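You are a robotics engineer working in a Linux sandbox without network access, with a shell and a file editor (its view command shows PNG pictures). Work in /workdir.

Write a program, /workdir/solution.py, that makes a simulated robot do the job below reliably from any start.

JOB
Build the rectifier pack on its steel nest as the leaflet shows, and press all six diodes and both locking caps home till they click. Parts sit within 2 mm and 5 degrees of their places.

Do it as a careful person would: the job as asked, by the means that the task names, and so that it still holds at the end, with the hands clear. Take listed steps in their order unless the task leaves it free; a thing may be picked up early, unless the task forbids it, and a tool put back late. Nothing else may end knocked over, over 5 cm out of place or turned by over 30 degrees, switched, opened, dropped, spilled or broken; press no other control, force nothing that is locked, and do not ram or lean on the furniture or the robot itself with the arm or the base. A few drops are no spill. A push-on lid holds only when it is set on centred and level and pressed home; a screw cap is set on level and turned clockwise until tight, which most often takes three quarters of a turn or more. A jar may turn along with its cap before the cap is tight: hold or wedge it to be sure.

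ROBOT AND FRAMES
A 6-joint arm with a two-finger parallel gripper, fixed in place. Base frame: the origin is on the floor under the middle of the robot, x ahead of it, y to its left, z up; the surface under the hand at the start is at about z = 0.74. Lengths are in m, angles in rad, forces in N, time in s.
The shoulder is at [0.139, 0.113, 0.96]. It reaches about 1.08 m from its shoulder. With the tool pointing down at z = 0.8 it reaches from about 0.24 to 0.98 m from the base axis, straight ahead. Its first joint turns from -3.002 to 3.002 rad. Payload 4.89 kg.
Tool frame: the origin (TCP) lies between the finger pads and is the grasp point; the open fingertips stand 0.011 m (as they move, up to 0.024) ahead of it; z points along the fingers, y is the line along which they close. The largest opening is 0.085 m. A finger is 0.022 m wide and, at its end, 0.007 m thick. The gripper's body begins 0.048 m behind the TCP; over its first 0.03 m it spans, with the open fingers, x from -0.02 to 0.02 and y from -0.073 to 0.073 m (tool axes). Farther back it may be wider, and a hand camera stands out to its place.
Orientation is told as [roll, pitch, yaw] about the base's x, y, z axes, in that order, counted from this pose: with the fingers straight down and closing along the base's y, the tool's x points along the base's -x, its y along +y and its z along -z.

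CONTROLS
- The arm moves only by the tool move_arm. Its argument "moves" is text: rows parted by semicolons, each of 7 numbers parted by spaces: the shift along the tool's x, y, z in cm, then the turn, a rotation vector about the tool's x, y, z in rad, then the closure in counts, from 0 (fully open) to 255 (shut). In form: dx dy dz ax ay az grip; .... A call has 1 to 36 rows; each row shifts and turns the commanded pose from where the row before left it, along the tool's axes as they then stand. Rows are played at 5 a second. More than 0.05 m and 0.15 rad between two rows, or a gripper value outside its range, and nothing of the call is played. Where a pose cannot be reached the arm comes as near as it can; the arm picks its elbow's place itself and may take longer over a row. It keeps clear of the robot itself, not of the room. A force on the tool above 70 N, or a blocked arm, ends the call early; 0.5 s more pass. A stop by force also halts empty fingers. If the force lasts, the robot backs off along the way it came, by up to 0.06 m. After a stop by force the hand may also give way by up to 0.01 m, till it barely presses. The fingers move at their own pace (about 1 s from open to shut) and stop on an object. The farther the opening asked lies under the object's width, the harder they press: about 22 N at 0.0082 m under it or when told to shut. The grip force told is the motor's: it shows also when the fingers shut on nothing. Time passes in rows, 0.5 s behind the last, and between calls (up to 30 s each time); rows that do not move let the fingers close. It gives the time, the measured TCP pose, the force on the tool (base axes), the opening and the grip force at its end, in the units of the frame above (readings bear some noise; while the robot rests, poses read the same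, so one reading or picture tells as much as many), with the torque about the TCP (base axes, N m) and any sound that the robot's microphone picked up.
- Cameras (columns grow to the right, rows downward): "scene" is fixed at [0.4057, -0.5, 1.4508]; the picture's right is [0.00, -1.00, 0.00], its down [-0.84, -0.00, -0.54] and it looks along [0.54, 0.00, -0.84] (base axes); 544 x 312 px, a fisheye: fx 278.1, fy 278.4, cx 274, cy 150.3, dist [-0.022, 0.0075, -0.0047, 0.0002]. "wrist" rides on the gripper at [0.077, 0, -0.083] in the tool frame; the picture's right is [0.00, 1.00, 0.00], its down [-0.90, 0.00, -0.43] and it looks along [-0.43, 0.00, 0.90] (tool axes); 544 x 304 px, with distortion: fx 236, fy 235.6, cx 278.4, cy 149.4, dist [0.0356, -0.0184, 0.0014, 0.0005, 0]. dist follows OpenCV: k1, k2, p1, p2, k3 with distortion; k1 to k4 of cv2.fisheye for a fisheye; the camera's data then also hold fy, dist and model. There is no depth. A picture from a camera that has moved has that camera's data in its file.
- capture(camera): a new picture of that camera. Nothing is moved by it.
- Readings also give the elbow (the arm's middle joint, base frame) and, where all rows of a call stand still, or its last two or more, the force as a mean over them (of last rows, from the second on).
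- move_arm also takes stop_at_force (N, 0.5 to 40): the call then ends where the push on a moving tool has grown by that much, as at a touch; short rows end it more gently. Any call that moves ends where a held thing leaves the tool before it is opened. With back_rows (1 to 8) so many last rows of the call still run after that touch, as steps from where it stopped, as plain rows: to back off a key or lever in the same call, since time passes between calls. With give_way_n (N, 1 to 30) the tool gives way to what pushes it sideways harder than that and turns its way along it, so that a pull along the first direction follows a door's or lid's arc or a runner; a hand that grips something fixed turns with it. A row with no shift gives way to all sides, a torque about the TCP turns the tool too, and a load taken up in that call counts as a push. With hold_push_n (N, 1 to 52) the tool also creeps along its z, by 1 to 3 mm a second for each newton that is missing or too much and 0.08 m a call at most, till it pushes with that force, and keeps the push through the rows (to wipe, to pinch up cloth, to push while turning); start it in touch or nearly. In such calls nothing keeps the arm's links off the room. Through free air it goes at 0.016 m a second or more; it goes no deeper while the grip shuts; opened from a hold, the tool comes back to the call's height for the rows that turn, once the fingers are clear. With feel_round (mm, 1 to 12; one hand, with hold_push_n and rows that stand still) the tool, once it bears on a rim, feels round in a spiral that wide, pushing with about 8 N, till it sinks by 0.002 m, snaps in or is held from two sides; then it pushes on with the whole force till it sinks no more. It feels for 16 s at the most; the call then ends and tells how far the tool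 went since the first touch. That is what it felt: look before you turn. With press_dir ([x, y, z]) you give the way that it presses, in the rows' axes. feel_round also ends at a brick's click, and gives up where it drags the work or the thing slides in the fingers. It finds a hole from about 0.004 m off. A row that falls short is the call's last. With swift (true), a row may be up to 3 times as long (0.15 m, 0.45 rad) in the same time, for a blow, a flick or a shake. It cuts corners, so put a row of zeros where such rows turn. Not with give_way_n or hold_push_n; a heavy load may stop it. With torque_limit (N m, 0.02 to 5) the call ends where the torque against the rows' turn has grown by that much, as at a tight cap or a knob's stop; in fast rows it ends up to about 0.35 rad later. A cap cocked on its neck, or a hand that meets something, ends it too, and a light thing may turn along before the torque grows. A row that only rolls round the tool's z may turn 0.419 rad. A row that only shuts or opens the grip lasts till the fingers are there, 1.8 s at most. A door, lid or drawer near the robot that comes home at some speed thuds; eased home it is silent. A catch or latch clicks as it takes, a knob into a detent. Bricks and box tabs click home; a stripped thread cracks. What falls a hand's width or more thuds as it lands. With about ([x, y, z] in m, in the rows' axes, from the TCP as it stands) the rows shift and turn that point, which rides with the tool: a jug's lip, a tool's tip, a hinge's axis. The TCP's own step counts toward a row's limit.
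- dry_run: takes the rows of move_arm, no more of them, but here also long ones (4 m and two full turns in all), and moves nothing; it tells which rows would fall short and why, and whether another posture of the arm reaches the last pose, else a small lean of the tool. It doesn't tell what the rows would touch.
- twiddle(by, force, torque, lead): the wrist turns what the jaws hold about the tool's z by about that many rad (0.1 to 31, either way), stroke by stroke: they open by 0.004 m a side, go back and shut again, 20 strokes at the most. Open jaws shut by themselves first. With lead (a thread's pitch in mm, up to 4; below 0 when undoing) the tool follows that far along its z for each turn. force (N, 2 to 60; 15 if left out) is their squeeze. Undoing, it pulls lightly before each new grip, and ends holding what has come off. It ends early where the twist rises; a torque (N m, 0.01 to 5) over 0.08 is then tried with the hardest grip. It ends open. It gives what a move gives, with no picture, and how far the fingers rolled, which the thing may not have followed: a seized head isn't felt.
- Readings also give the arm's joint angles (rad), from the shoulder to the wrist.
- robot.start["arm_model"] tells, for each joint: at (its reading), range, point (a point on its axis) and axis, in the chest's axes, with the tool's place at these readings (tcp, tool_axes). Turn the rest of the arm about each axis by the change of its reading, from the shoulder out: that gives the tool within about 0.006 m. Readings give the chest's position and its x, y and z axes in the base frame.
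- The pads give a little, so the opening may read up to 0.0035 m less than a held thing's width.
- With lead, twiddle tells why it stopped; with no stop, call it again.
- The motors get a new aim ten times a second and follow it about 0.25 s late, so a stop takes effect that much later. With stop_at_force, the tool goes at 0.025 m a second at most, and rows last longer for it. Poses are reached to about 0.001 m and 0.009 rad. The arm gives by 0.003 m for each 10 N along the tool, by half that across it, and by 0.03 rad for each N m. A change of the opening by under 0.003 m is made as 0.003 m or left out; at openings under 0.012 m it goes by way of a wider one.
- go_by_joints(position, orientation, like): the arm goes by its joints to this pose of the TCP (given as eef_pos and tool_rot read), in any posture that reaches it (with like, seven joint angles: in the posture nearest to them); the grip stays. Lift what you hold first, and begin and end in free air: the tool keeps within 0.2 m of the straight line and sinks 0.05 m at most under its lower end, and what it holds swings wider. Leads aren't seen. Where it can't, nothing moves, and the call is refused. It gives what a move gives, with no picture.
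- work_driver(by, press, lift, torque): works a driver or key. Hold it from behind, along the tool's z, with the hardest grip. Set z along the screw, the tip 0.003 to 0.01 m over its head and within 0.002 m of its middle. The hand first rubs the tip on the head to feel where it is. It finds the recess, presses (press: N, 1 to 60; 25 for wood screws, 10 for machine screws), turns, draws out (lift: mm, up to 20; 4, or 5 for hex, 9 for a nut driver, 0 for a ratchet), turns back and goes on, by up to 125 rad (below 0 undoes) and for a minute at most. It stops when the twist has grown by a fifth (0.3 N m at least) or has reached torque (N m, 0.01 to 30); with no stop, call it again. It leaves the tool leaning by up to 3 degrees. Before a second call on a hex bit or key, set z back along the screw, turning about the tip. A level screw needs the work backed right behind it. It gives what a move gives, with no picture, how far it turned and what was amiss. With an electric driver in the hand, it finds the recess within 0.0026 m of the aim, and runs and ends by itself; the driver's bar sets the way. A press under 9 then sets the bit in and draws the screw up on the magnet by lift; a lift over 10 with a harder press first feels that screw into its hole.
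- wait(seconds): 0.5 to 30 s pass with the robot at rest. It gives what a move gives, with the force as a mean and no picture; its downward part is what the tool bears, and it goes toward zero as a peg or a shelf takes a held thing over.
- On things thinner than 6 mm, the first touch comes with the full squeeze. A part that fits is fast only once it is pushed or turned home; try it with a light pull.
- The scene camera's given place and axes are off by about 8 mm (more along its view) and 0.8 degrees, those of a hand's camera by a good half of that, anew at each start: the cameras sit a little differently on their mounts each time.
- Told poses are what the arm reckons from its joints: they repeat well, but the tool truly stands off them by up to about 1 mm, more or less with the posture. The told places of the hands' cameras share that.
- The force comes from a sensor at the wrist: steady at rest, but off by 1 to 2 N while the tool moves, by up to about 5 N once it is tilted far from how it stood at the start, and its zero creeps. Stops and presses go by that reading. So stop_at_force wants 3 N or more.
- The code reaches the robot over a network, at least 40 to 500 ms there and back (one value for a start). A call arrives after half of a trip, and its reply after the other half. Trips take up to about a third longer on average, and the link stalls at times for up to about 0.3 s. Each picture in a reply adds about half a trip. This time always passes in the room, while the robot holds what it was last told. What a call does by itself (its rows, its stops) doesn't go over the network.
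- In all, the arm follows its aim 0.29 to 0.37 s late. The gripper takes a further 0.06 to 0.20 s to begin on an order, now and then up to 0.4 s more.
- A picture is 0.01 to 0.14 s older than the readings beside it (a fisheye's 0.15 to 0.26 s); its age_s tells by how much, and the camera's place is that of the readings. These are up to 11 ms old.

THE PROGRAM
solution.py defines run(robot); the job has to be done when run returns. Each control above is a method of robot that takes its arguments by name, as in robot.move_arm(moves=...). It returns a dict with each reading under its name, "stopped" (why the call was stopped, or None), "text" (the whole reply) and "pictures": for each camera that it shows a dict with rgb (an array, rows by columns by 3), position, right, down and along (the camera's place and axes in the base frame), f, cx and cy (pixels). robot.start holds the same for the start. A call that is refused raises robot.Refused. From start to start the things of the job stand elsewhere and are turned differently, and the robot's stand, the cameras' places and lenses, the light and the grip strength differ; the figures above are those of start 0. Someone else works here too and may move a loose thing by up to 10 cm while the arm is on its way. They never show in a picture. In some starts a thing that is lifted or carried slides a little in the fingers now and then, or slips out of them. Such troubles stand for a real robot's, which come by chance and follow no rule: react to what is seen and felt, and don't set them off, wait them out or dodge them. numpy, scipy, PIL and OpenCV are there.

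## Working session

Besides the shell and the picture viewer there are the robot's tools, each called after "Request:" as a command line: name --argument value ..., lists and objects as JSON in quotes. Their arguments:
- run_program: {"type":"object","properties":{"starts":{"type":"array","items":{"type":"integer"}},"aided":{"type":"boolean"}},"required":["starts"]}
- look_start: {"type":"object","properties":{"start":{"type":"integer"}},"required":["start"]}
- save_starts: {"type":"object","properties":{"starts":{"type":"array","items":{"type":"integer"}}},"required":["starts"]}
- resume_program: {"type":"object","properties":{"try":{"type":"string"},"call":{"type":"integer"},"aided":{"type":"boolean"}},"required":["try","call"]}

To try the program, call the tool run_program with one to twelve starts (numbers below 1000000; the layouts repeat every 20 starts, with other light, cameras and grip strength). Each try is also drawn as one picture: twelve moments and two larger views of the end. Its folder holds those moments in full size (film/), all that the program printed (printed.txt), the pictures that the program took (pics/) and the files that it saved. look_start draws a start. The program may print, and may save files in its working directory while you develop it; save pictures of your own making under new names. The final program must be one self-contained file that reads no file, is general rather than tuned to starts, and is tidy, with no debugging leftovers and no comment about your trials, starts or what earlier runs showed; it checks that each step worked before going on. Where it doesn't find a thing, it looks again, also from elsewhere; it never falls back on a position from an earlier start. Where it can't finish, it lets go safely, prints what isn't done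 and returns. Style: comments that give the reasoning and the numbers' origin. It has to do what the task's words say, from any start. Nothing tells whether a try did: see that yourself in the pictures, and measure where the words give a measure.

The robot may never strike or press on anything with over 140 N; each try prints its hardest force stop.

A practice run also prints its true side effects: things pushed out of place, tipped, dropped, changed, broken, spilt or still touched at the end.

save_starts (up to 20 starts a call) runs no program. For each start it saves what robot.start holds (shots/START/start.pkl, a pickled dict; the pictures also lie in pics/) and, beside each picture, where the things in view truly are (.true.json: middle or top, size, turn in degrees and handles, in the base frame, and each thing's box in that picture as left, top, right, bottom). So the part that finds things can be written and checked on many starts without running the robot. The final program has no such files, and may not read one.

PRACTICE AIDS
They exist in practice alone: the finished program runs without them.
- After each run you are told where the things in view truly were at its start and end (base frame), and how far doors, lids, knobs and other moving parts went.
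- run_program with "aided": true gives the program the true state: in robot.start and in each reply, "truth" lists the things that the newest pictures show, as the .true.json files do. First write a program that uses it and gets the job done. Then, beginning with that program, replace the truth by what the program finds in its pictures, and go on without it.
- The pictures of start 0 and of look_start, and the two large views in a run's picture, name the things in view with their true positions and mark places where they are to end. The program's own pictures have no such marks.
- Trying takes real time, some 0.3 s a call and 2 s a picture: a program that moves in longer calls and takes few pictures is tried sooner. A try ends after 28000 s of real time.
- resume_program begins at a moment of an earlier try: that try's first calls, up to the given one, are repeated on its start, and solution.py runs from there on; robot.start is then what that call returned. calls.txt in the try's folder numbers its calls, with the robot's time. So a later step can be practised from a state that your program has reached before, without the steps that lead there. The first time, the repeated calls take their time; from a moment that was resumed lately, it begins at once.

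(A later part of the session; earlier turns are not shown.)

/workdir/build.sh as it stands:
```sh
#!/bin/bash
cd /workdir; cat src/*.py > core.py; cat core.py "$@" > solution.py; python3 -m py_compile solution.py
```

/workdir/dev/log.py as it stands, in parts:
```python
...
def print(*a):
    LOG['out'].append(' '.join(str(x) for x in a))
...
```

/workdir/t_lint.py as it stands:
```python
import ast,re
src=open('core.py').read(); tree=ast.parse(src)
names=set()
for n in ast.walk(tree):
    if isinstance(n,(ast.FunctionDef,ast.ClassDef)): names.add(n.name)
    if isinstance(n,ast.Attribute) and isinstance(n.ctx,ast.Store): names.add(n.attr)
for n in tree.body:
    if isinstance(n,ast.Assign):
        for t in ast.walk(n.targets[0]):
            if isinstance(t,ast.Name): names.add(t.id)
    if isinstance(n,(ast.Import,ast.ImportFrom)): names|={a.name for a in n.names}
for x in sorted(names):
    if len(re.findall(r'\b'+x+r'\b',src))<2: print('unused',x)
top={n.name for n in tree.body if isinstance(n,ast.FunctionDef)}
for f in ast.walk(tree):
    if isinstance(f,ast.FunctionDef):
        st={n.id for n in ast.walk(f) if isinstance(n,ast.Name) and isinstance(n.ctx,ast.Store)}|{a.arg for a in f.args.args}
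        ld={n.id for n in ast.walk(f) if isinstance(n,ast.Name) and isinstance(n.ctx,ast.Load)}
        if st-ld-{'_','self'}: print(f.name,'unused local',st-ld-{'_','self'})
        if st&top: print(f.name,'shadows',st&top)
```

Request:
run_program --starts '[64,66,67,68,69,70,71,72,73,74]'

```text
start 64: the program ran to its end; ended at 844 s after 404 calls; force stops 0; side effects: none; picture: runs/026_start64/film.png
truly, at the start (base frame, m): large heat sink middle [0.549, 0.23, 0.754], turned 92.0 degrees; lead frame middle [0.674, 0.173, 0.744], turned -130.0 degrees; small heat sink middle [0.735, -0.124, 0.747], turned -89.0 degrees; black diode middle [0.724, 0.081, 0.746], turned -91.0 degrees; black diode middle [0.556, 0.039, 0.746], turned -117.0 degrees; black diode middle [0.489, 0.021, 0.746], turned 92.0 degrees; red diode middle [0.486, 0.07, 0.746], turned 52.0 degrees; red diode middle [0.758, 0.097, 0.746], turned -97.0 degrees; locking cap middle [0.596, -0.173, 0.746], turned -97.0 degrees; locking cap middle [0.575, -0.247, 0.746], turned -37.0 degrees
truly, at the end (base frame, m): large heat sink middle [0.647, 0.03, 0.77], turned -90.0 degrees; lead frame middle [0.643, 0.032, 0.766], turned -90.0 degrees; small heat sink middle [0.64, 0.03, 0.777], turned -90.0 degrees; black diode middle [0.657, 0.073, 0.768], turned 99.0 degrees; black diode middle [0.679, 0.03, 0.768], turned -14.0 degrees; black diode middle [0.657, -0.012, 0.768], turned 77.0 degrees; red diode middle [0.643, 0.054, 0.782], turned 72.0 degrees; red diode middle [0.656, 0.031, 0.782], turned 101.0 degrees; red diode middle [0.643, 0.007, 0.782], turned 8.0 degrees; locking cap middle [0.622, -0.005, 0.782], turned -89.0 degrees; locking cap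 middle [0.622, 0.066, 0.782], turned -31.0 degrees; bearing carton middle [0.652, 0.355, 0.748], turned -85.0 degrees; regulator carton middle [0.537, 0.355, 0.75], turned -4.0 degrees; rectifier leaflet middle [0.977, 0.0, 0.873], turned -100.0 degrees; brush carton middle [0.747, 0.44, 0.748], turned -98.0 degrees; brown mailer right inner wall middle [0.583, 0.462, 0.741], turned to 0.0 degrees (shut 90.0, open 0.0)
truly, parts that move: brown mailer right inner wall turns from 90 (shut) to 0 (open) degrees: 0 at the start, 0 to 0 on the way, 0 at the end; brown mailer right wall top turns from 90 (shut) to 0 (open) degrees: 0 at the start, 0 to 0 on the way, 0 at the end; brown mailer right back ear turns from 90 (shut) to 0 (open) degrees: 0 at the start, 0 to 0 on the way, 0 at the end; brown mailer right outer wall turns from 90 (shut) to 0 (open) degrees: -0 at the start, -0 to -0 on the way, -0 at the end; brown mailer right front ear turns from 90 (shut) to 0 (open) degrees: -0 at the start, -0 to -0 on the way, -0 at the end
real s 873 cpu 90 pics 74 left 0 ['row 12: the held thing left the tool', 'row 9: the held thing left the tool', 'row 11: the held thing left the tool', 'row 13: the held thing left the tool'] []

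start 66: the program ran to its end; ended at 783 s after 361 calls; force stops 0; side effects: none; picture: runs/026_start66/film.png
truly, at the start (base frame, m): large heat sink middle [0.605, 0.131, 0.754], turned -90.0 degrees; lead frame middle [0.746, 0.075, 0.744], turned 179.0 degrees; small heat sink middle [0.889, 0.205, 0.747], turned 166.0 degrees; black diode middle [0.586, -0.095, 0.746], turned -114.0 degrees; black diode middle [0.678, -0.01, 0.746], turned -102.0 degrees; black diode middle [0.616, -0.17, 0.746], turned -149.0 degrees; red diode middle [0.613, -0.235, 0.746], turned -125.0 degrees; red diode middle [0.834, -0.202, 0.746], turned 39.0 degrees; red diode middle [0.829, -0.271, 0.746], turned 95.0 degrees; locking cap middle [0.637, -0.292, 0.746], turned -94.0 degrees; locking cap middle [0.834, 0.004, 0.746], turned 7.0 degrees; regulator carton middle [0.637, 0.255, 0.75], turned -4.0 degrees; bearing carton middle [0.752, 0.255, 0.748], turned -85.0 degrees
truly, at the end (base frame, m): large heat sink middle [0.747, -0.07, 0.77], turned -90.0 degrees; lead frame middle [0.744, -0.069, 0.766], turned -90.0 degrees; small heat sink middle [0.742, -0.07, 0.777], turned -90.0 degrees; black diode middle [0.757, -0.027, 0.768], turned 63.0 degrees; black diode middle [0.757, -0.113, 0.768], turned 131.0 degrees; black diode middle [0.779, -0.07, 0.768], turned -15.0 degrees; red diode middle [0.744, -0.047, 0.782], turned 47.0 degrees; red diode middle [0.744, -0.094, 0.782], turned 95.0 degrees; red diode middle [0.757, -0.07, 0.782], turned 12.0 degrees; locking cap middle [0.722, -0.106, 0.782], turned -86.0 degrees; locking cap middle [0.722, -0.034, 0.782], turned 17.0 degrees; rectifier leaflet middle [1.026, -0.116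, 0.873], turned -98.0 degrees; bearing carton middle [0.752, 0.255, 0.748], turned -85.0 degrees; regulator carton middle [0.637, 0.255, 0.75], turned -4.0 degrees; brush carton middle [0.847, 0.34, 0.748], turned -98.0 degrees; brown mailer right inner wall middle [0.683, 0.362, 0.741], turned to 0.0 degrees (shut 90.0, open 0.0)
truly, parts that move: brown mailer right inner wall turns from 90 (shut) to 0 (open) degrees: 0 at the start, 0 to 0 on the way, 0 at the end; brown mailer right wall top turns from 90 (shut) to 0 (open) degrees: 0 at the start, 0 to 0 on the way, 0 at the end; brown mailer right lid wing turns from 90 (shut) to 0 (open) degrees: 0 at the start, 0 to 0 on the way, 0 at the end
real s 837 cpu 65 pics 67 left 0 ['row 5: the held thing left the tool', 'the lead frame slid in the fingers'] []

start 67: the program ran to its end; ended at 737 s after 364 calls; force stops 0; side effects: none; picture: runs/026_start67/film.png
truly, at the start (base frame, m): large heat sink middle [0.654, 0.229, 0.754], turned 2.0 degrees; lead frame middle [0.809, 0.246, 0.744], turned -68.0 degrees; small heat sink middle [0.68, 0.021, 0.747], turned 31.0 degrees; red diode middle [0.682, -0.05, 0.746], turned -10.0 degrees; red diode middle [0.79, -0.17, 0.746], turned 6.0 degrees; locking cap middle [0.826, -0.137, 0.746], turned -42.0 degrees; regulator carton middle [0.687, 0.405, 0.75], turned -4.0 degrees; brown mailer right front ear middle [0.643, 0.6, 0.741], turned to -0.0 degrees (shut 90.0, open 0.0)
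truly, at the end (base frame, m): large heat sink middle [0.797, 0.08, 0.77], turned -90.0 degrees; lead frame middle [0.794, 0.082, 0.766], turned -90.0 degrees; small heat sink middle [0.791, 0.081, 0.777], turned -90.0 degrees; black diode middle [0.807, 0.038, 0.768], turned 66.0 degrees; black diode middle [0.807, 0.123, 0.768], turned 69.0 degrees; black diode middle [0.829, 0.08, 0.768], turned 15.0 degrees; red diode middle [0.794, 0.104, 0.782], turned 50.0 degrees; red diode middle [0.794, 0.057, 0.782], turned 111.0 degrees; red diode middle [0.806, 0.081, 0.782], turned 14.0 degrees; locking cap middle [0.772, 0.116, 0.782], turned -12.0 degrees; locking cap middle [0.772, 0.045, 0.782], turned -34.0 degrees; rectifier leaflet middle [1.081, 0.129, 0.873], turned -80.0 degrees; bearing carton middle [0.802, 0.405, 0.748], turned -85.0 degrees; regulator carton middle [0.687, 0.405, 0.75], turned -4.0 degrees; brush carton middle [0.897, 0.49, 0.748], turned -98.0 degrees; brown mailer right inner wall middle [0.733, 0.512, 0.741], turned to 0.0 degrees (shut 90.0, open 0.0)
truly, parts that move: brown mailer right front ear turns from 90 (shut) to 0 (open) degrees: -0 at the start, -0 to -0 on the way, -0 at the end; brown mailer right inner wall turns from 90 (shut) to 0 (open) degrees: 0 at the start, 0 to 0 on the way, 0 at the end; brown mailer right wall top turns from 90 (shut) to 0 (open) degrees: 0 at the start, 0 to 0 on the way, 0 at the end; brown mailer right outer wall turns from 90 (shut) to 0 (open) degrees: -0 at the start, -0 to -0 on the way, -0 at the end; brown mailer right back ear turns from 90 (shut) to 0 (open) degrees: 0 at the start, 0 to 0 on the way, 0 at the end; brown mailer right lid wing turns from 90 (shut) to 0 (open) degrees: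 0 at the start, 0 to 0 on the way, 0 at the end
real s 769 cpu 54 pics 67 left 0 [] []

start 68: the program ran to its end; ended at 712 s after 356 calls; force stops 0; side effects: none; picture: runs/026_start68/film.png
truly, at the start (base frame, m): large heat sink middle [0.655, 0.171, 0.754], turned -98.0 degrees; lead frame middle [0.826, 0.204, 0.744], turned -71.0 degrees; small heat sink middle [0.667, 0.005, 0.747], turned -5.0 degrees; black diode middle [0.864, -0.282, 0.746], turned 142.0 degrees; black diode middle [0.641, 0.066, 0.746], turned 90.0 degrees; red diode middle [0.777, -0.225, 0.746], turned 173.0 degrees; red diode middle [0.91, -0.017, 0.746], turned -29.0 degrees; red diode middle [0.849, -0.08, 0.746], turned -148.0 degrees; locking cap middle [0.669, -0.091, 0.746], turned -162.0 degrees; locking cap middle [0.612, -0.252, 0.746], turned -87.0 degrees; regulator carton middle [0.687, 0.355, 0.75], turned -4.0 degrees; bearing carton middle [0.802, 0.355, 0.748], turned -85.0 degrees; brown mailer right inner wall middle [0.733, 0.462, 0.741], turned to 0.0 degrees (shut 90.0, open 0.0)
truly, at the end (base frame, m): large heat sink middle [0.797, 0.03, 0.77], turned -90.0 degrees; lead frame middle [0.794, 0.032, 0.766], turned -90.0 degrees; small heat sink middle [0.791, 0.03, 0.777], turned -90.0 degrees; black diode middle [0.829, 0.03, 0.768], turned -31.0 degrees; black diode middle [0.807, -0.013, 0.768], turned 121.0 degrees; black diode middle [0.807, 0.073, 0.768], turned 66.0 degrees; red diode middle [0.807, 0.03, 0.782], turned 12.0 degrees; red diode middle [0.794, 0.054, 0.782], turned 84.0 degrees; red diode middle [0.794, 0.006, 0.782], turned 109.0 degrees; locking cap middle [0.772, -0.006, 0.782], turned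 -154.0 degrees; locking cap middle [0.772, 0.066, 0.782], turned -80.0 degrees; rectifier leaflet middle [1.04, -0.008, 0.873], turned -91.0 degrees; bearing carton middle [0.802, 0.355, 0.748], turned -85.0 degrees; regulator carton middle [0.687, 0.355, 0.75], turned -4.0 degrees; brush carton middle [0.897, 0.44, 0.748], turned -98.0 degrees
truly, parts that move: brown mailer right inner wall turns from 90 (shut) to 0 (open) degrees: 0 at the start, 0 to 0 on the way, 0 at the end; brown mailer right wall top turns from 90 (shut) to 0 (open) degrees: 0 at the start, 0 to 0 on the way, 0 at the end; brown mailer right back ear turns from 90 (shut) to 0 (open) degrees: 0 at the start, 0 to 0 on the way, 0 at the end; brown mailer right outer wall turns from 90 (shut) to 0 (open) degrees: -0 at the start, -0 to -0 on the way, -0 at the end
real s 789 cpu 50 pics 62 left 0 [] []

start 69: the program ran to its end; ended at 772 s after 379 calls; force stops 0; side effects: none; picture: runs/026_start69/film.png
truly, at the start (base frame, m): large heat sink middle [0.69, 0.175, 0.754], turned -143.0 degrees; lead frame middle [0.724, -0.209, 0.744], turned -170.0 degrees; small heat sink middle [0.849, 0.114, 0.747], turned 170.0 degrees; black diode middle [0.91, -0.045, 0.746], turned -65.0 degrees; black diode middle [0.569, -0.059, 0.746], turned 171.0 degrees; black diode middle [0.604, 0.046, 0.746], turned -31.0 degrees; red diode middle [0.633, -0.103, 0.746], turned 142.0 degrees; red diode middle [0.862, -0.089, 0.746], turned -10.0 degrees; red diode middle [0.571, -0.324, 0.746], turned -89.0 degrees; locking cap middle [0.636, -0.253, 0.746], turned 161.0 degrees; regulator carton middle [0.637, 0.305, 0.75], turned -4.0 degrees; bearing carton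 middle [0.752, 0.305, 0.748], turned -85.0 degrees
truly, at the end (base frame, m): large heat sink middle [0.747, -0.02, 0.77], turned -90.0 degrees; lead frame middle [0.744, -0.018, 0.766], turned -90.0 degrees; small heat sink middle [0.742, -0.02, 0.777], turned -90.0 degrees; black diode middle [0.757, 0.022, 0.768], turned 61.0 degrees; black diode middle [0.779, -0.02, 0.768], turned 18.0 degrees; black diode middle [0.757, -0.063, 0.768], turned -116.0 degrees; red diode middle [0.757, -0.02, 0.782], turned 15.0 degrees; red diode middle [0.744, 0.003, 0.782], turned 71.0 degrees; red diode middle [0.744, -0.044, 0.782], turned 97.0 degrees; locking cap middle [0.722, -0.056, 0.782], turned 156.0 degrees; locking cap middle [0.722, 0.015, 0.782], turned 170.0 degrees; bearing carton middle [0.752, 0.305, 0.748], turned -85.0 degrees; regulator carton middle [0.637, 0.305, 0.75], turned -4.0 degrees; rectifier leaflet middle [1.068, 0.038, 0.873], turned -85.0 degrees; brush carton middle [0.847, 0.39, 0.748], turned -98.0 degrees; brown mailer right inner wall middle [0.683, 0.412, 0.741], turned to 0.0 degrees (shut 90.0, open 0.0)
truly, parts that move: brown mailer right inner wall turns from 90 (shut) to 0 (open) degrees: 0 at the start, 0 to 0 on the way, 0 at the end; brown mailer right wall top turns from 90 (shut) to 0 (open) degrees: 0 at the start, 0 to 0 on the way, 0 at the end; brown mailer right back ear turns from 90 (shut) to 0 (open) degrees: 0 at the start, 0 to 0 on the way, 0 at the end; brown mailer right outer wall turns from 90 (shut) to 0 (open) degrees: -0 at the start, -0 to -0 on the way, -0 at the end; brown mailer right front ear turns from 90 (shut) to 0 (open) degrees: -0 at the start, -0 to -0 on the way, -0 at the end; brown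 mailer right lid wing turns from 90 (shut) to 0 (open) degrees: 0 at the start, 0 to 0 on the way, 0 at the end
real s 821 cpu 78 pics 73 left 0 ['row 7: the held thing left the tool', 'row 6: the held thing left the tool', 'row 5: the held thing left the tool'] []

start 70: the program ran to its end; ended at 699 s after 344 calls; force stops 0; side effects: none; picture: runs/026_start70/film.png
truly, at the start (base frame, m): large heat sink middle [0.557, 0.266, 0.754], turned -77.0 degrees; lead frame middle [0.714, 0.306, 0.744], turned -99.0 degrees; small heat sink middle [0.84, 0.292, 0.747], turned -178.0 degrees; black diode middle [0.52, 0.156, 0.746], turned 112.0 degrees; black diode middle [0.757, -0.009, 0.746], turned -120.0 degrees; black diode middle [0.641, 0.231, 0.746], turned -64.0 degrees; red diode middle [0.822, 0.064, 0.746], turned 151.0 degrees; red diode middle [0.707, -0.011, 0.746], turned 159.0 degrees; locking cap middle [0.632, -0.051, 0.746], turned -165.0 degrees; locking cap middle [0.628, 0.075, 0.746], turned -41.0 degrees
truly, at the end (base frame, m): large heat sink middle [0.697, 0.13, 0.77], turned -90.0 degrees; lead frame middle [0.693, 0.132, 0.766], turned -90.0 degrees; small heat sink middle [0.691, 0.13, 0.777], turned -90.0 degrees; black diode middle [0.707, 0.088, 0.768], turned 109.0 degrees; black diode middle [0.707, 0.173, 0.768], turned 89.0 degrees; black diode middle [0.729, 0.13, 0.768], turned 106.0 degrees; red diode middle [0.694, 0.107, 0.782], turned 90.0 degrees; red diode middle [0.706, 0.13, 0.782], turned 104.0 degrees; red diode middle [0.694, 0.154, 0.782], turned 97.0 degrees; locking cap middle [0.672, 0.094, 0.782], turned -157.0 degrees; locking cap middle [0.672, 0.166, 0.782],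 turned -33.0 degrees; bearing carton middle [0.702, 0.455, 0.748], turned -85.0 degrees; regulator carton middle [0.587, 0.455, 0.75], turned -4.0 degrees; rectifier leaflet middle [0.981, -0.021, 0.873], turned -81.0 degrees; brush carton middle [0.797, 0.54, 0.748], turned -98.0 degrees; brown mailer right inner wall middle [0.633, 0.562, 0.741], turned to 0.0 degrees (shut 90.0, open 0.0)
truly, parts that move: brown mailer right inner wall turns from 90 (shut) to 0 (open) degrees: 0 at the start, 0 to 0 on the way, 0 at the end; brown mailer right wall top turns from 90 (shut) to 0 (open) degrees: 0 at the start, 0 to 0 on the way, 0 at the end; brown mailer right back ear turns from 90 (shut) to 0 (open) degrees: 0 at the start, 0 to 0 on the way, 0 at the end; brown mailer right outer wall turns from 90 (shut) to 0 (open) degrees: -0 at the start, -0 to -0 on the way, -0 at the end; brown mailer right front ear turns from 90 (shut) to 0 (open) degrees: -0 at the start, -0 to -0 on the way, -0 at the end
real s 748 cpu 54 pics 63 left 0 ['row 23: the held thing left the tool'] []

start 71: the program ran to its end; ended at 890 s after 439 calls; force stops 0; side effects: none; picture: runs/026_start71/film.png
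truly, at the start (base frame, m): large heat sink middle [0.618, 0.221, 0.754], turned -5.0 degrees; lead frame middle [0.788, 0.295, 0.744], turned -136.0 degrees; small heat sink middle [0.873, 0.187, 0.747], turned 167.0 degrees; red diode middle [0.63, 0.114, 0.746], turned -110.0 degrees; red diode middle [0.618, -0.077, 0.746], turned -142.0 degrees; locking cap middle [0.806, -0.229, 0.746], turned -88.0 degrees; regulator carton middle [0.637, 0.405, 0.75], turned -4.0 degrees; brown mailer right front ear middle [0.593, 0.6, 0.741], turned to -0.0 degrees (shut 90.0, open 0.0); brown mailer right inner wall middle [0.683, 0.512, 0.741], turned to 0.0 degrees (shut 90.0, open 0.0); brown mailer right wall top middle [0.683, 0.549, 0.741], turned to 0.0 degrees (shut 90.0, open 0.0); bearing carton middle [0.752, 0.405, 0.748], turned -85.0 degrees; brown mailer right outer wall middle [0.683, 0.587, 0.741], turned to -0.0 degrees (shut 90.0, open 0.0)
truly, at the end (base frame, m): large heat sink middle [0.747, 0.08, 0.77], turned -90.0 degrees; lead frame middle [0.743, 0.082, 0.766], turned -90.0 degrees; small heat sink middle [0.741, 0.081, 0.777], turned -90.0 degrees; black diode middle [0.757, 0.038, 0.768], turned 91.0 degrees; black diode middle [0.779, 0.08, 0.768], turned 114.0 degrees; black diode middle [0.757, 0.123, 0.768], turned -48.0 degrees; red diode middle [0.744, 0.104, 0.782], turned 70.0 degrees; red diode middle [0.756, 0.081, 0.782], turned 13.0 degrees; red diode middle [0.744, 0.057, 0.782], turned 107.0 degrees; locking cap middle [0.722, 0.116, 0.782], turned 33.0 degrees; locking cap middle [0.722, 0.045, 0.782], turned -165.0 degrees; bearing carton middle [0.752, 0.405, 0.748], turned -85.0 degrees; regulator carton middle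 [0.637, 0.405, 0.75], turned -4.0 degrees; rectifier leaflet middle [1.072, 0.04, 0.873], turned -94.0 degrees; brush carton middle [0.847, 0.49, 0.748], turned -98.0 degrees; brown mailer right inner wall middle [0.683, 0.512, 0.741], turned to 0.0 degrees (shut 90.0, open 0.0)
truly, parts that move: brown mailer right front ear turns from 90 (shut) to 0 (open) degrees: -0 at the start, -0 to -0 on the way, -0 at the end; brown mailer right inner wall turns from 90 (shut) to 0 (open) degrees: 0 at the start, 0 to 0 on the way, 0 at the end; brown mailer right wall top turns from 90 (shut) to 0 (open) degrees: 0 at the start, 0 to 0 on the way, 0 at the end; brown mailer right outer wall turns from 90 (shut) to 0 (open) degrees: -0 at the start, -0 to -0 on the way, -0 at the end; brown mailer right back ear turns from 90 (shut) to 0 (open) degrees: 0 at the start, 0 to 0 on the way, 0 at the end; brown mailer right lid wing turns from 90 (shut) to 0 (open) degrees: 0 at the start, 0 to 0 on the way, 0 at the end; brown mailer back wall turns from 90 (shut) to 0 (open) degrees: -0 at the start, -0 to -0 on the way, -0 at the end
real s 928 cpu 80 pics 80 left 0 ['row 22: the held thing left the tool', 'row 12: the held thing left the tool', 'the locking cap slid in the fingers'] []

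start 72: the program ran to its end; ended at 843 s after 353 calls; force stops 0; side effects: none; picture: runs/026_start72/film.png
truly, at the start (base frame, m): large heat sink middle [0.661, 0.271, 0.754], turned 44.0 degrees; lead frame middle [0.809, 0.297, 0.744], turned -143.0 degrees; small heat sink middle [0.859, 0.167, 0.747], turned -106.0 degrees; red diode middle [0.546, -0.053, 0.746], turned -93.0 degrees; regulator carton middle [0.637, 0.405, 0.75], turned -4.0 degrees
truly, at the end (base frame, m): large heat sink middle [0.747, 0.08, 0.77], turned -90.0 degrees; lead frame middle [0.744, 0.081, 0.766], turned -90.0 degrees; small heat sink middle [0.741, 0.08, 0.777], turned -90.0 degrees; black diode middle [0.757, 0.037, 0.768], turned 93.0 degrees; black diode middle [0.757, 0.122, 0.768], turned 74.0 degrees; black diode middle [0.779, 0.08, 0.768], turned 135.0 degrees; red diode middle [0.744, 0.056, 0.782], turned 106.0 degrees; red diode middle [0.756, 0.08, 0.782], turned 107.0 degrees; red diode middle [0.744, 0.103, 0.782], turned 68.0 degrees; locking cap middle [0.722, 0.044, 0.782], turned 27.0 degrees; locking cap middle [0.722, 0.115, 0.782], turned 43.0 degrees; rectifier leaflet middle [1.028, 0.012, 0.873], turned -93.0 degrees; bearing carton middle [0.752, 0.405, 0.748], turned -85.0 degrees; regulator carton middle [0.637, 0.405, 0.75], turned -4.0 degrees; brush carton middle [0.847, 0.49, 0.748], turned -98.0 degrees; brown mailer right inner wall middle [0.683, 0.512, 0.741], turned to 0.0 degrees (shut 90.0, open 0.0)
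truly, parts that move: brown mailer right inner wall turns from 90 (shut) to 0 (open) degrees: 0 at the start, 0 to 0 on the way, 0 at the end; brown mailer right wall top turns from 90 (shut) to 0 (open) degrees: 0 at the start, 0 to 0 on the way, 0 at the end; brown mailer right back ear turns from 90 (shut) to 0 (open) degrees: 0 at the start, 0 to 0 on the way, 0 at the end; brown mailer right outer wall turns from 90 (shut) to 0 (open) degrees: -0 at the start, -0 to -0 on the way, -0 at the end; brown mailer right lid wing turns from 90 (shut) to 0 (open) degrees: 0 at the start, 0 to 0 on the way, 0 at the end; brown mailer right front ear turns from 90 (shut) to 0 (open) degrees: -0 at the start, -0 to -0 on the way, -0 at the end; brown mailer front wall turns from 90 (shut) to 0 (open) degrees: 0 at the start, 0 to 0 on the way, 0 at the end; brown mailer back wall turns from 90 (shut) to 0 (open) degrees: -0 at the start, -0 to -0 on the way, -0 at the end
real s 831 cpu 53 pics 67 left 0 ['row 5: the held thing left the tool'] []

start 73: the program ran to its end; ended at 856 s after 366 calls; force stops 0; side effects: none; picture: runs/026_start73/film.png
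truly, at the start (base frame, m): large heat sink middle [0.509, 0.283, 0.754], turned 30.0 degrees; lead frame middle [0.653, 0.282, 0.744], turned -93.0 degrees; small heat sink middle [0.761, 0.31, 0.747], turned -70.0 degrees; black diode middle [0.529, 0.134, 0.746], turned -5.0 degrees; black diode middle [0.721, 0.06, 0.746], turned 167.0 degrees; red diode middle [0.773, 0.035, 0.746], turned 90.0 degrees; red diode middle [0.73, -0.072, 0.746], turned -68.0 degrees; red diode middle [0.671, -0.024, 0.746], turned 116.0 degrees; locking cap middle [0.575, 0.124, 0.746], turned -179.0 degrees; locking cap middle [0.744, 0.097, 0.746], turned -127.0 degrees; regulator carton middle [0.537, 0.455, 0.75], turned -4.0 degrees; brown mailer right inner wall middle [0.583, 0.562, 0.741], turned to 0.0 degrees (shut 90.0, open 0.0); brown mailer right wall top middle [0.583, 0.599, 0.741], turned to 0.0 degrees (shut 90.0, open 0.0); bearing carton middle [0.652, 0.455, 0.748], turned -85.0 degrees; brown mailer right front ear middle [0.493, 0.65, 0.741], turned to -0.0 degrees (shut 90.0, open 0.0); brown mailer right outer wall middle [0.583, 0.637, 0.741], turned to -0.0 degrees (shut 90.0, open 0.0)
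truly, at the end (base frame, m): large heat sink middle [0.647, 0.13, 0.77], turned -90.0 degrees; lead frame middle [0.644, 0.132, 0.766], turned -90.0 degrees; small heat sink middle [0.641, 0.13, 0.777], turned -90.0 degrees; black diode middle [0.657, 0.172, 0.768], turned 119.0 degrees; black diode middle [0.679, 0.13, 0.768], turned 105.0 degrees; black diode middle [0.657, 0.087, 0.768], turned 109.0 degrees; red diode middle [0.644, 0.154, 0.782], turned -73.0 degrees; red diode middle [0.644, 0.106, 0.782], turned 136.0 degrees; red diode middle [0.656, 0.13, 0.782], turned -3.0 degrees; locking cap middle [0.622, 0.165, 0.782], turned -170.0 degrees; locking cap middle [0.622, 0.094, 0.782], turned -135.0 degrees; rectifier leaflet middle [0.934, 0.165, 0.873], turned -88.0 degrees; bearing carton middle [0.652, 0.455, 0.748], turned -85.0 degrees; regulator carton middle [0.537, 0.455, 0.75], turned -4.0 degrees; brush carton middle [0.747, 0.54, 0.748], turned -98.0 degrees; brown mailer right inner wall middle [0.583, 0.562, 0.741], turned to 0.0 degrees (shut 90.0, open 0.0)
truly, parts that move: brown mailer right inner wall turns from 90 (shut) to 0 (open) degrees: 0 at the start, 0 to 0 on the way, 0 at the end; brown mailer right wall top turns from 90 (shut) to 0 (open) degrees: 0 at the start, 0 to 0 on the way, 0 at the end; brown mailer right front ear turns from 90 (shut) to 0 (open) degrees: -0 at the start, -0 to -0 on the way, -0 at the end; brown mailer right outer wall turns from 90 (shut) to 0 (open) degrees: -0 at the start, -0 to -0 on the way, -0 at the end; brown mailer right back ear turns from 90 (shut) to 0 (open) degrees: 0 at the start, 0 to 0 on the way, 0 at the end; brown mailer right lid wing turns from 90 (shut) to 0 (open)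 degrees: 0 at the start, 0 to 0 on the way, 0 at the end
real s 859 cpu 51 pics 65 left 0 ['row 22: the held thing left the tool'] []

start 74: the program ran to its end; ended at 775 s after 361 calls; force stops 0; side effects: none; picture: runs/026_start74/film.png
truly, at the start (base frame, m): large heat sink middle [0.545, 0.034, 0.754], turned -86.0 degrees; lead frame middle [0.676, 0.242, 0.744], turned -109.0 degrees; small heat sink middle [0.792, 0.085, 0.747], turned 65.0 degrees; black diode middle [0.764, -0.237, 0.746], turned 78.0 degrees; black diode middle [0.641, -0.078, 0.746], turned 55.0 degrees; black diode middle [0.708, -0.158, 0.746], turned 12.0 degrees; red diode middle [0.778, 0.178, 0.746], turned -159.0 degrees; red diode middle [0.515, -0.091, 0.746], turned 159.0 degrees; red diode middle [0.824, 0.005, 0.746], turned -130.0 degrees; locking cap middle [0.732, -0.201, 0.746], turned 27.0 degrees; locking cap middle [0.838, -0.051, 0.746], turned 47.0 degrees; regulator carton middle [0.587, 0.355, 0.75], turned -4.0 degrees; bearing carton middle [0.702, 0.355, 0.748], turned -85.0 degrees
truly, at the end (base frame, m): large heat sink middle [0.697, 0.03, 0.77], turned -90.0 degrees; lead frame middle [0.694, 0.031, 0.766], turned -91.0 degrees; small heat sink middle [0.691, 0.03, 0.777], turned -90.0 degrees; black diode middle [0.707, -0.013, 0.768], turned 108.0 degrees; black diode middle [0.729, 0.03, 0.768], turned 105.0 degrees; black diode middle [0.707, 0.072, 0.768], turned 63.0 degrees; red diode middle [0.707, 0.03, 0.782], turned 106.0 degrees; red diode middle [0.694, 0.054, 0.782], turned 58.0 degrees; red diode middle [0.694, 0.006, 0.782], turned -110.0 degrees; locking cap middle [0.672, -0.006, 0.782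], turned 33.0 degrees; locking cap middle [0.672, 0.065, 0.782], turned 54.0 degrees; rectifier leaflet middle [0.988, -0.034, 0.873], turned -97.0 degrees; bearing carton middle [0.702, 0.355, 0.748], turned -85.0 degrees; regulator carton middle [0.587, 0.355, 0.75], turned -4.0 degrees; brush carton middle [0.797, 0.44, 0.748], turned -98.0 degrees
truly, parts that move: brown mailer right inner wall turns from 90 (shut) to 0 (open) degrees: 0 at the start, 0 to 0 on the way, 0 at the end; brown mailer right wall top turns from 90 (shut) to 0 (open) degrees: 0 at the start, 0 to 0 on the way, 0 at the end; brown mailer right back ear turns from 90 (shut) to 0 (open) degrees: 0 at the start, 0 to 0 on the way, 0 at the end; brown mailer right outer wall turns from 90 (shut) to 0 (open) degrees: -0 at the start, -0 to -0 on the way, -0 at the end; brown mailer right lid wing turns from 90 (shut) to 0 (open) degrees: 0 at the start, 0 to 0 on the way, 0 at the end; brown mailer right front ear turns from 90 (shut) to 0 (open) degrees: -0 at the start, -0 to -0 on the way, -0 at the end
real s 812 cpu 49 pics 68 left 0 ['row 5: the held thing left the tool'] []
```

```bash
cd /workdir; for r in runs/026_* runs/024_*; do python3 - $r <<'E'
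import sys,re
ls=open(sys.argv[1]+'/log.txt').read().split('\n')
for k,l in enumerate(ls):
    if 'held thing left' in l and ' tips ' in l:
        tk=[x for x in ls[:k] if x.startswith('   take ')][-1]
        print(sys.argv[1][5:],re.sub(r' +',' ',l.split('; the')[0].replace('the held thing left the tool','').replace("{'stop_at_force': ",'<'))[:120],'<=',re.sub(r' +',' ',tk)[6:52])
E
done
```

```text
026_start64 [23] move put/travel tips [-32.2 106. 61.3] gap 29.7 0N F [-0.6 0.1 -0.7] stopped in row 12:  <= large heat sink put [-103.2 198.9 23.7] yaw 92
026_start64 [48] move put/travel tips [-39.1 -80.5 60.7] gap 29.3 0N F [-0.8 -0.9 -0.4] stopped in row 9:  <= large heat sink put [-126.4 -136.5 23.7] yaw 1
026_start64 [127] move stand_up/travel tips [-95.8 12.4 59.1] gap 2.0 0N F [-0.2 0.4 -0.2] stopped in row 11:  <= black diode tip [-138.1 -7.1 25.6] yaw 90.6 z 
026_start64 [291] move stand_up/travel tips [143.1 56.9 59.7] gap 2.0 0N F [ 0.4 0.3 -0.3] stopped in row 13:  <= red diode tip [178.6 -16.3 25.6] yaw 45.6 z [ 
026_start66 [39] move lay_aside/set_down/travel tips [-104.2 16.6 31.3] gap 9.2 0N F [0.2 0.4 0.8] stopped in row 5:  <= black diode shift [-53.1 60.2 25.5] yaw 179.9 
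026_start69 [54] move put/travel tips [-21.2 63.6 62.7] gap 0.0 17N F [0.3 0.1 0.3] stopped in row 7:  <= black diode put [-79.4 114.2 32.6] yaw -179.9 
026_start69 [184] move take tips [117.9 119.5 61.6] gap 16.9 0N F [-0.1 -0.2 -0.3] stopped in row 6:  <= small heat sink put [117.9 119.6 25. ] yaw 167
026_start69 [198] move take tips [117.8 120. 61.3] gap 17.2 0N F [ 0.2 -0.6 -0.1] stopped in row 5:  <= small heat sink put [117.6 119.9 25. ] yaw 166
026_start70 [78] move stand_up/travel tips [-96.4 48.4 60.4] gap 2.0 0N F [ 0.1 -0.5 -0.4] stopped in row 23:  <= black diode tip [-158.3 28.7 25.6] yaw 109.6 z
026_start71 [129] move stand_up/travel tips [-90.4 -65.1 59.2] gap 2.5 0N F [ 0.2 -0.7 1.9] stopped in row 22:  <= black diode tip [-96.1 -88. 25.6] yaw 20.9 z [
026_start71 [324] move lay_aside/set_down/travel tips [-103.2 7.4 43.4] gap 4.0 0N F [ 0.9 -0.9 1.1] stopped in row 12:  <= locking cap shift [ 76.6 -308.4 27.9] yaw 149.
026_start72 [236] move stand_up/set_down/travel tips [-91.3 48. 62.3] gap 2.0 0N F [-0.7 0.1 0.1] stopped in row 5:  <= red diode tip [-146.6 24. 25.6] yaw -173.4 z [
026_start73 [242] move stand_up/travel tips [ -43.3 -144.1 60.2] gap 1.9 0N F [-0.3 -0.4 -1. ] stopped in row 22:  <= red diode tip [145.5 -92.7 25.6] yaw 89.7 z [ 
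026_start74 [194] move put/travel tips [ 0.7 4.7 63. ] gap 0.0 34N F [ 0. -0.7 -0.1] stopped in row 5:  <= red diode put [-101. 23.4 32.6] yaw 90.0 z [ 0
024_start44 [23] move put/travel tips [-46.8 121.2 61.1] gap 29.3 0N F [-0.5 -0.4 0.7] stopped in row 11:  <= large heat sink put [-104.5 198.3 23.7] yaw 92
024_start46 [75] move stand_up/travel tips [-132.8 -0.6 59.2] gap 1.9 0N F [0.1 0.8 1.5] stopped in row 5:  <= black diode tip [-142.6 -26.7 25.6] yaw -115.0
024_start46 [191] move put/travel tips [48.1 38. 64.4] gap 18.0 3N F [-0.2 -0.1 0.2] stopped in row 14:  <= small heat sink put [159.1 259.4 25. ] yaw 168
024_start48 [25] move put/travel tips [44.8 -0.2 49.1] gap 29.3 0N F [-1. 0.2 -0.3] stopped in row 8:  <= large heat sink put [-97.8 137.3 23.7] yaw 81.
024_start48 [134] move stand_up/set_down/travel tips [-142. -116.9 62.4] gap 1.3 0N F [-3.7 -0.5 1.3] stopped in row 4:  <= black diode tip [ -23. -134.8 25.6] yaw 149.7 
024_start48 [152] move stand_up/set_down/feel <8} tips [-110.5 -215.8 19.4] gap 2.4 0N F [-3.2 1. 1.5] stopped in row 6:  <= black diode tip [-110.8 -151.6 25.6] yaw 86.7 
024_start49 [44] move stand_up/set_down/feel <8} tips [-98.6 -6.1 20.6] gap 0.7 10N F [-0.4 -0.7 -0.8] stopped in row 6:  <= black diode tip [-121.8 65.4 25.6] yaw -30.4 z
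024_start49 [121] move take tips [182.8 -27.2 61.6] gap 2.2 0N F [-0.2 -1.5 0.3] stopped in row 5:  <= black diode tip [182.9 -26.9 25.6] yaw -65.6 z
024_start49 [183] move take tips [126.9 118.3 61.5] gap 16.6 0N F [-0.9 -1. 0.2] stopped in row 5:  <= small heat sink put [126.4 118.5 25. ] yaw -17
```

```bash
cd /workdir; ./build.sh; cmp core.py solution.py && echo same; awk 'length>120' solution.py | wc -l; python3 t_lint.py; cp solution.py old/solution_027.py; md5sum solution.py; grep -n -A22 "def take(self, grip)" solution.py | tail -5; sed -n '/def free_spot/,/raise Trouble/p' solution.py | head -14
```

```text
same
0
unused numpy
unused run
f51e36e410d8a90aea856ea561c28f80  solution.py
1727-        self.grip = grip
1728-        if not shape.ring and not rough:
1729-            grip.held[1, 3] = 0  # the pads centre it
1730-            if grip.use == PUT:  # while it stands its height is sure, so one picture gives its place in the hand
1731-                self.inspect(self.camera.take())
    def free_spot(self, attitudes):
        """The tool's pose, in one of these attitudes (the first is best), that sets the held part on bare mat."""
        bench, grip = self.bench, self.grip
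        relief, here, choices = bench.relief(), self.arm.tips, []
        grid = lattice(np.arange(-0.07, 0.22, 0.01), np.arange(-0.3, 0.25, 0.01), [0])
        spots = apply(bench.nest, grid + [WORK_X, 0, 0])
        # Best is a spot before the nest, not toward the edge, to which the part isn't carried over other things.
        path = here + (spots - here)[:, None, None] * spaced(0, 1, 12)[:, None, None]
        path[..., 2] = bench.z + MM
        crossing = (relief.room(path) < 10 * MM).mean(1) * np.hypot(*(spots - here)[:, :2].T)
        cost = 0.1 * np.linalg.norm(grid, axis=1) + 0.3 * np.maximum(-grid[:, 0], 0) + 0.15 * crossing
        for rank, axes in enumerate(attitudes):
            part = pose((0, 0, 0), axes) @ grip.held
            outline, hand = outline_of(grip.shape, part), hand_points(grip.width + 16 * MM) @ axes.T
```

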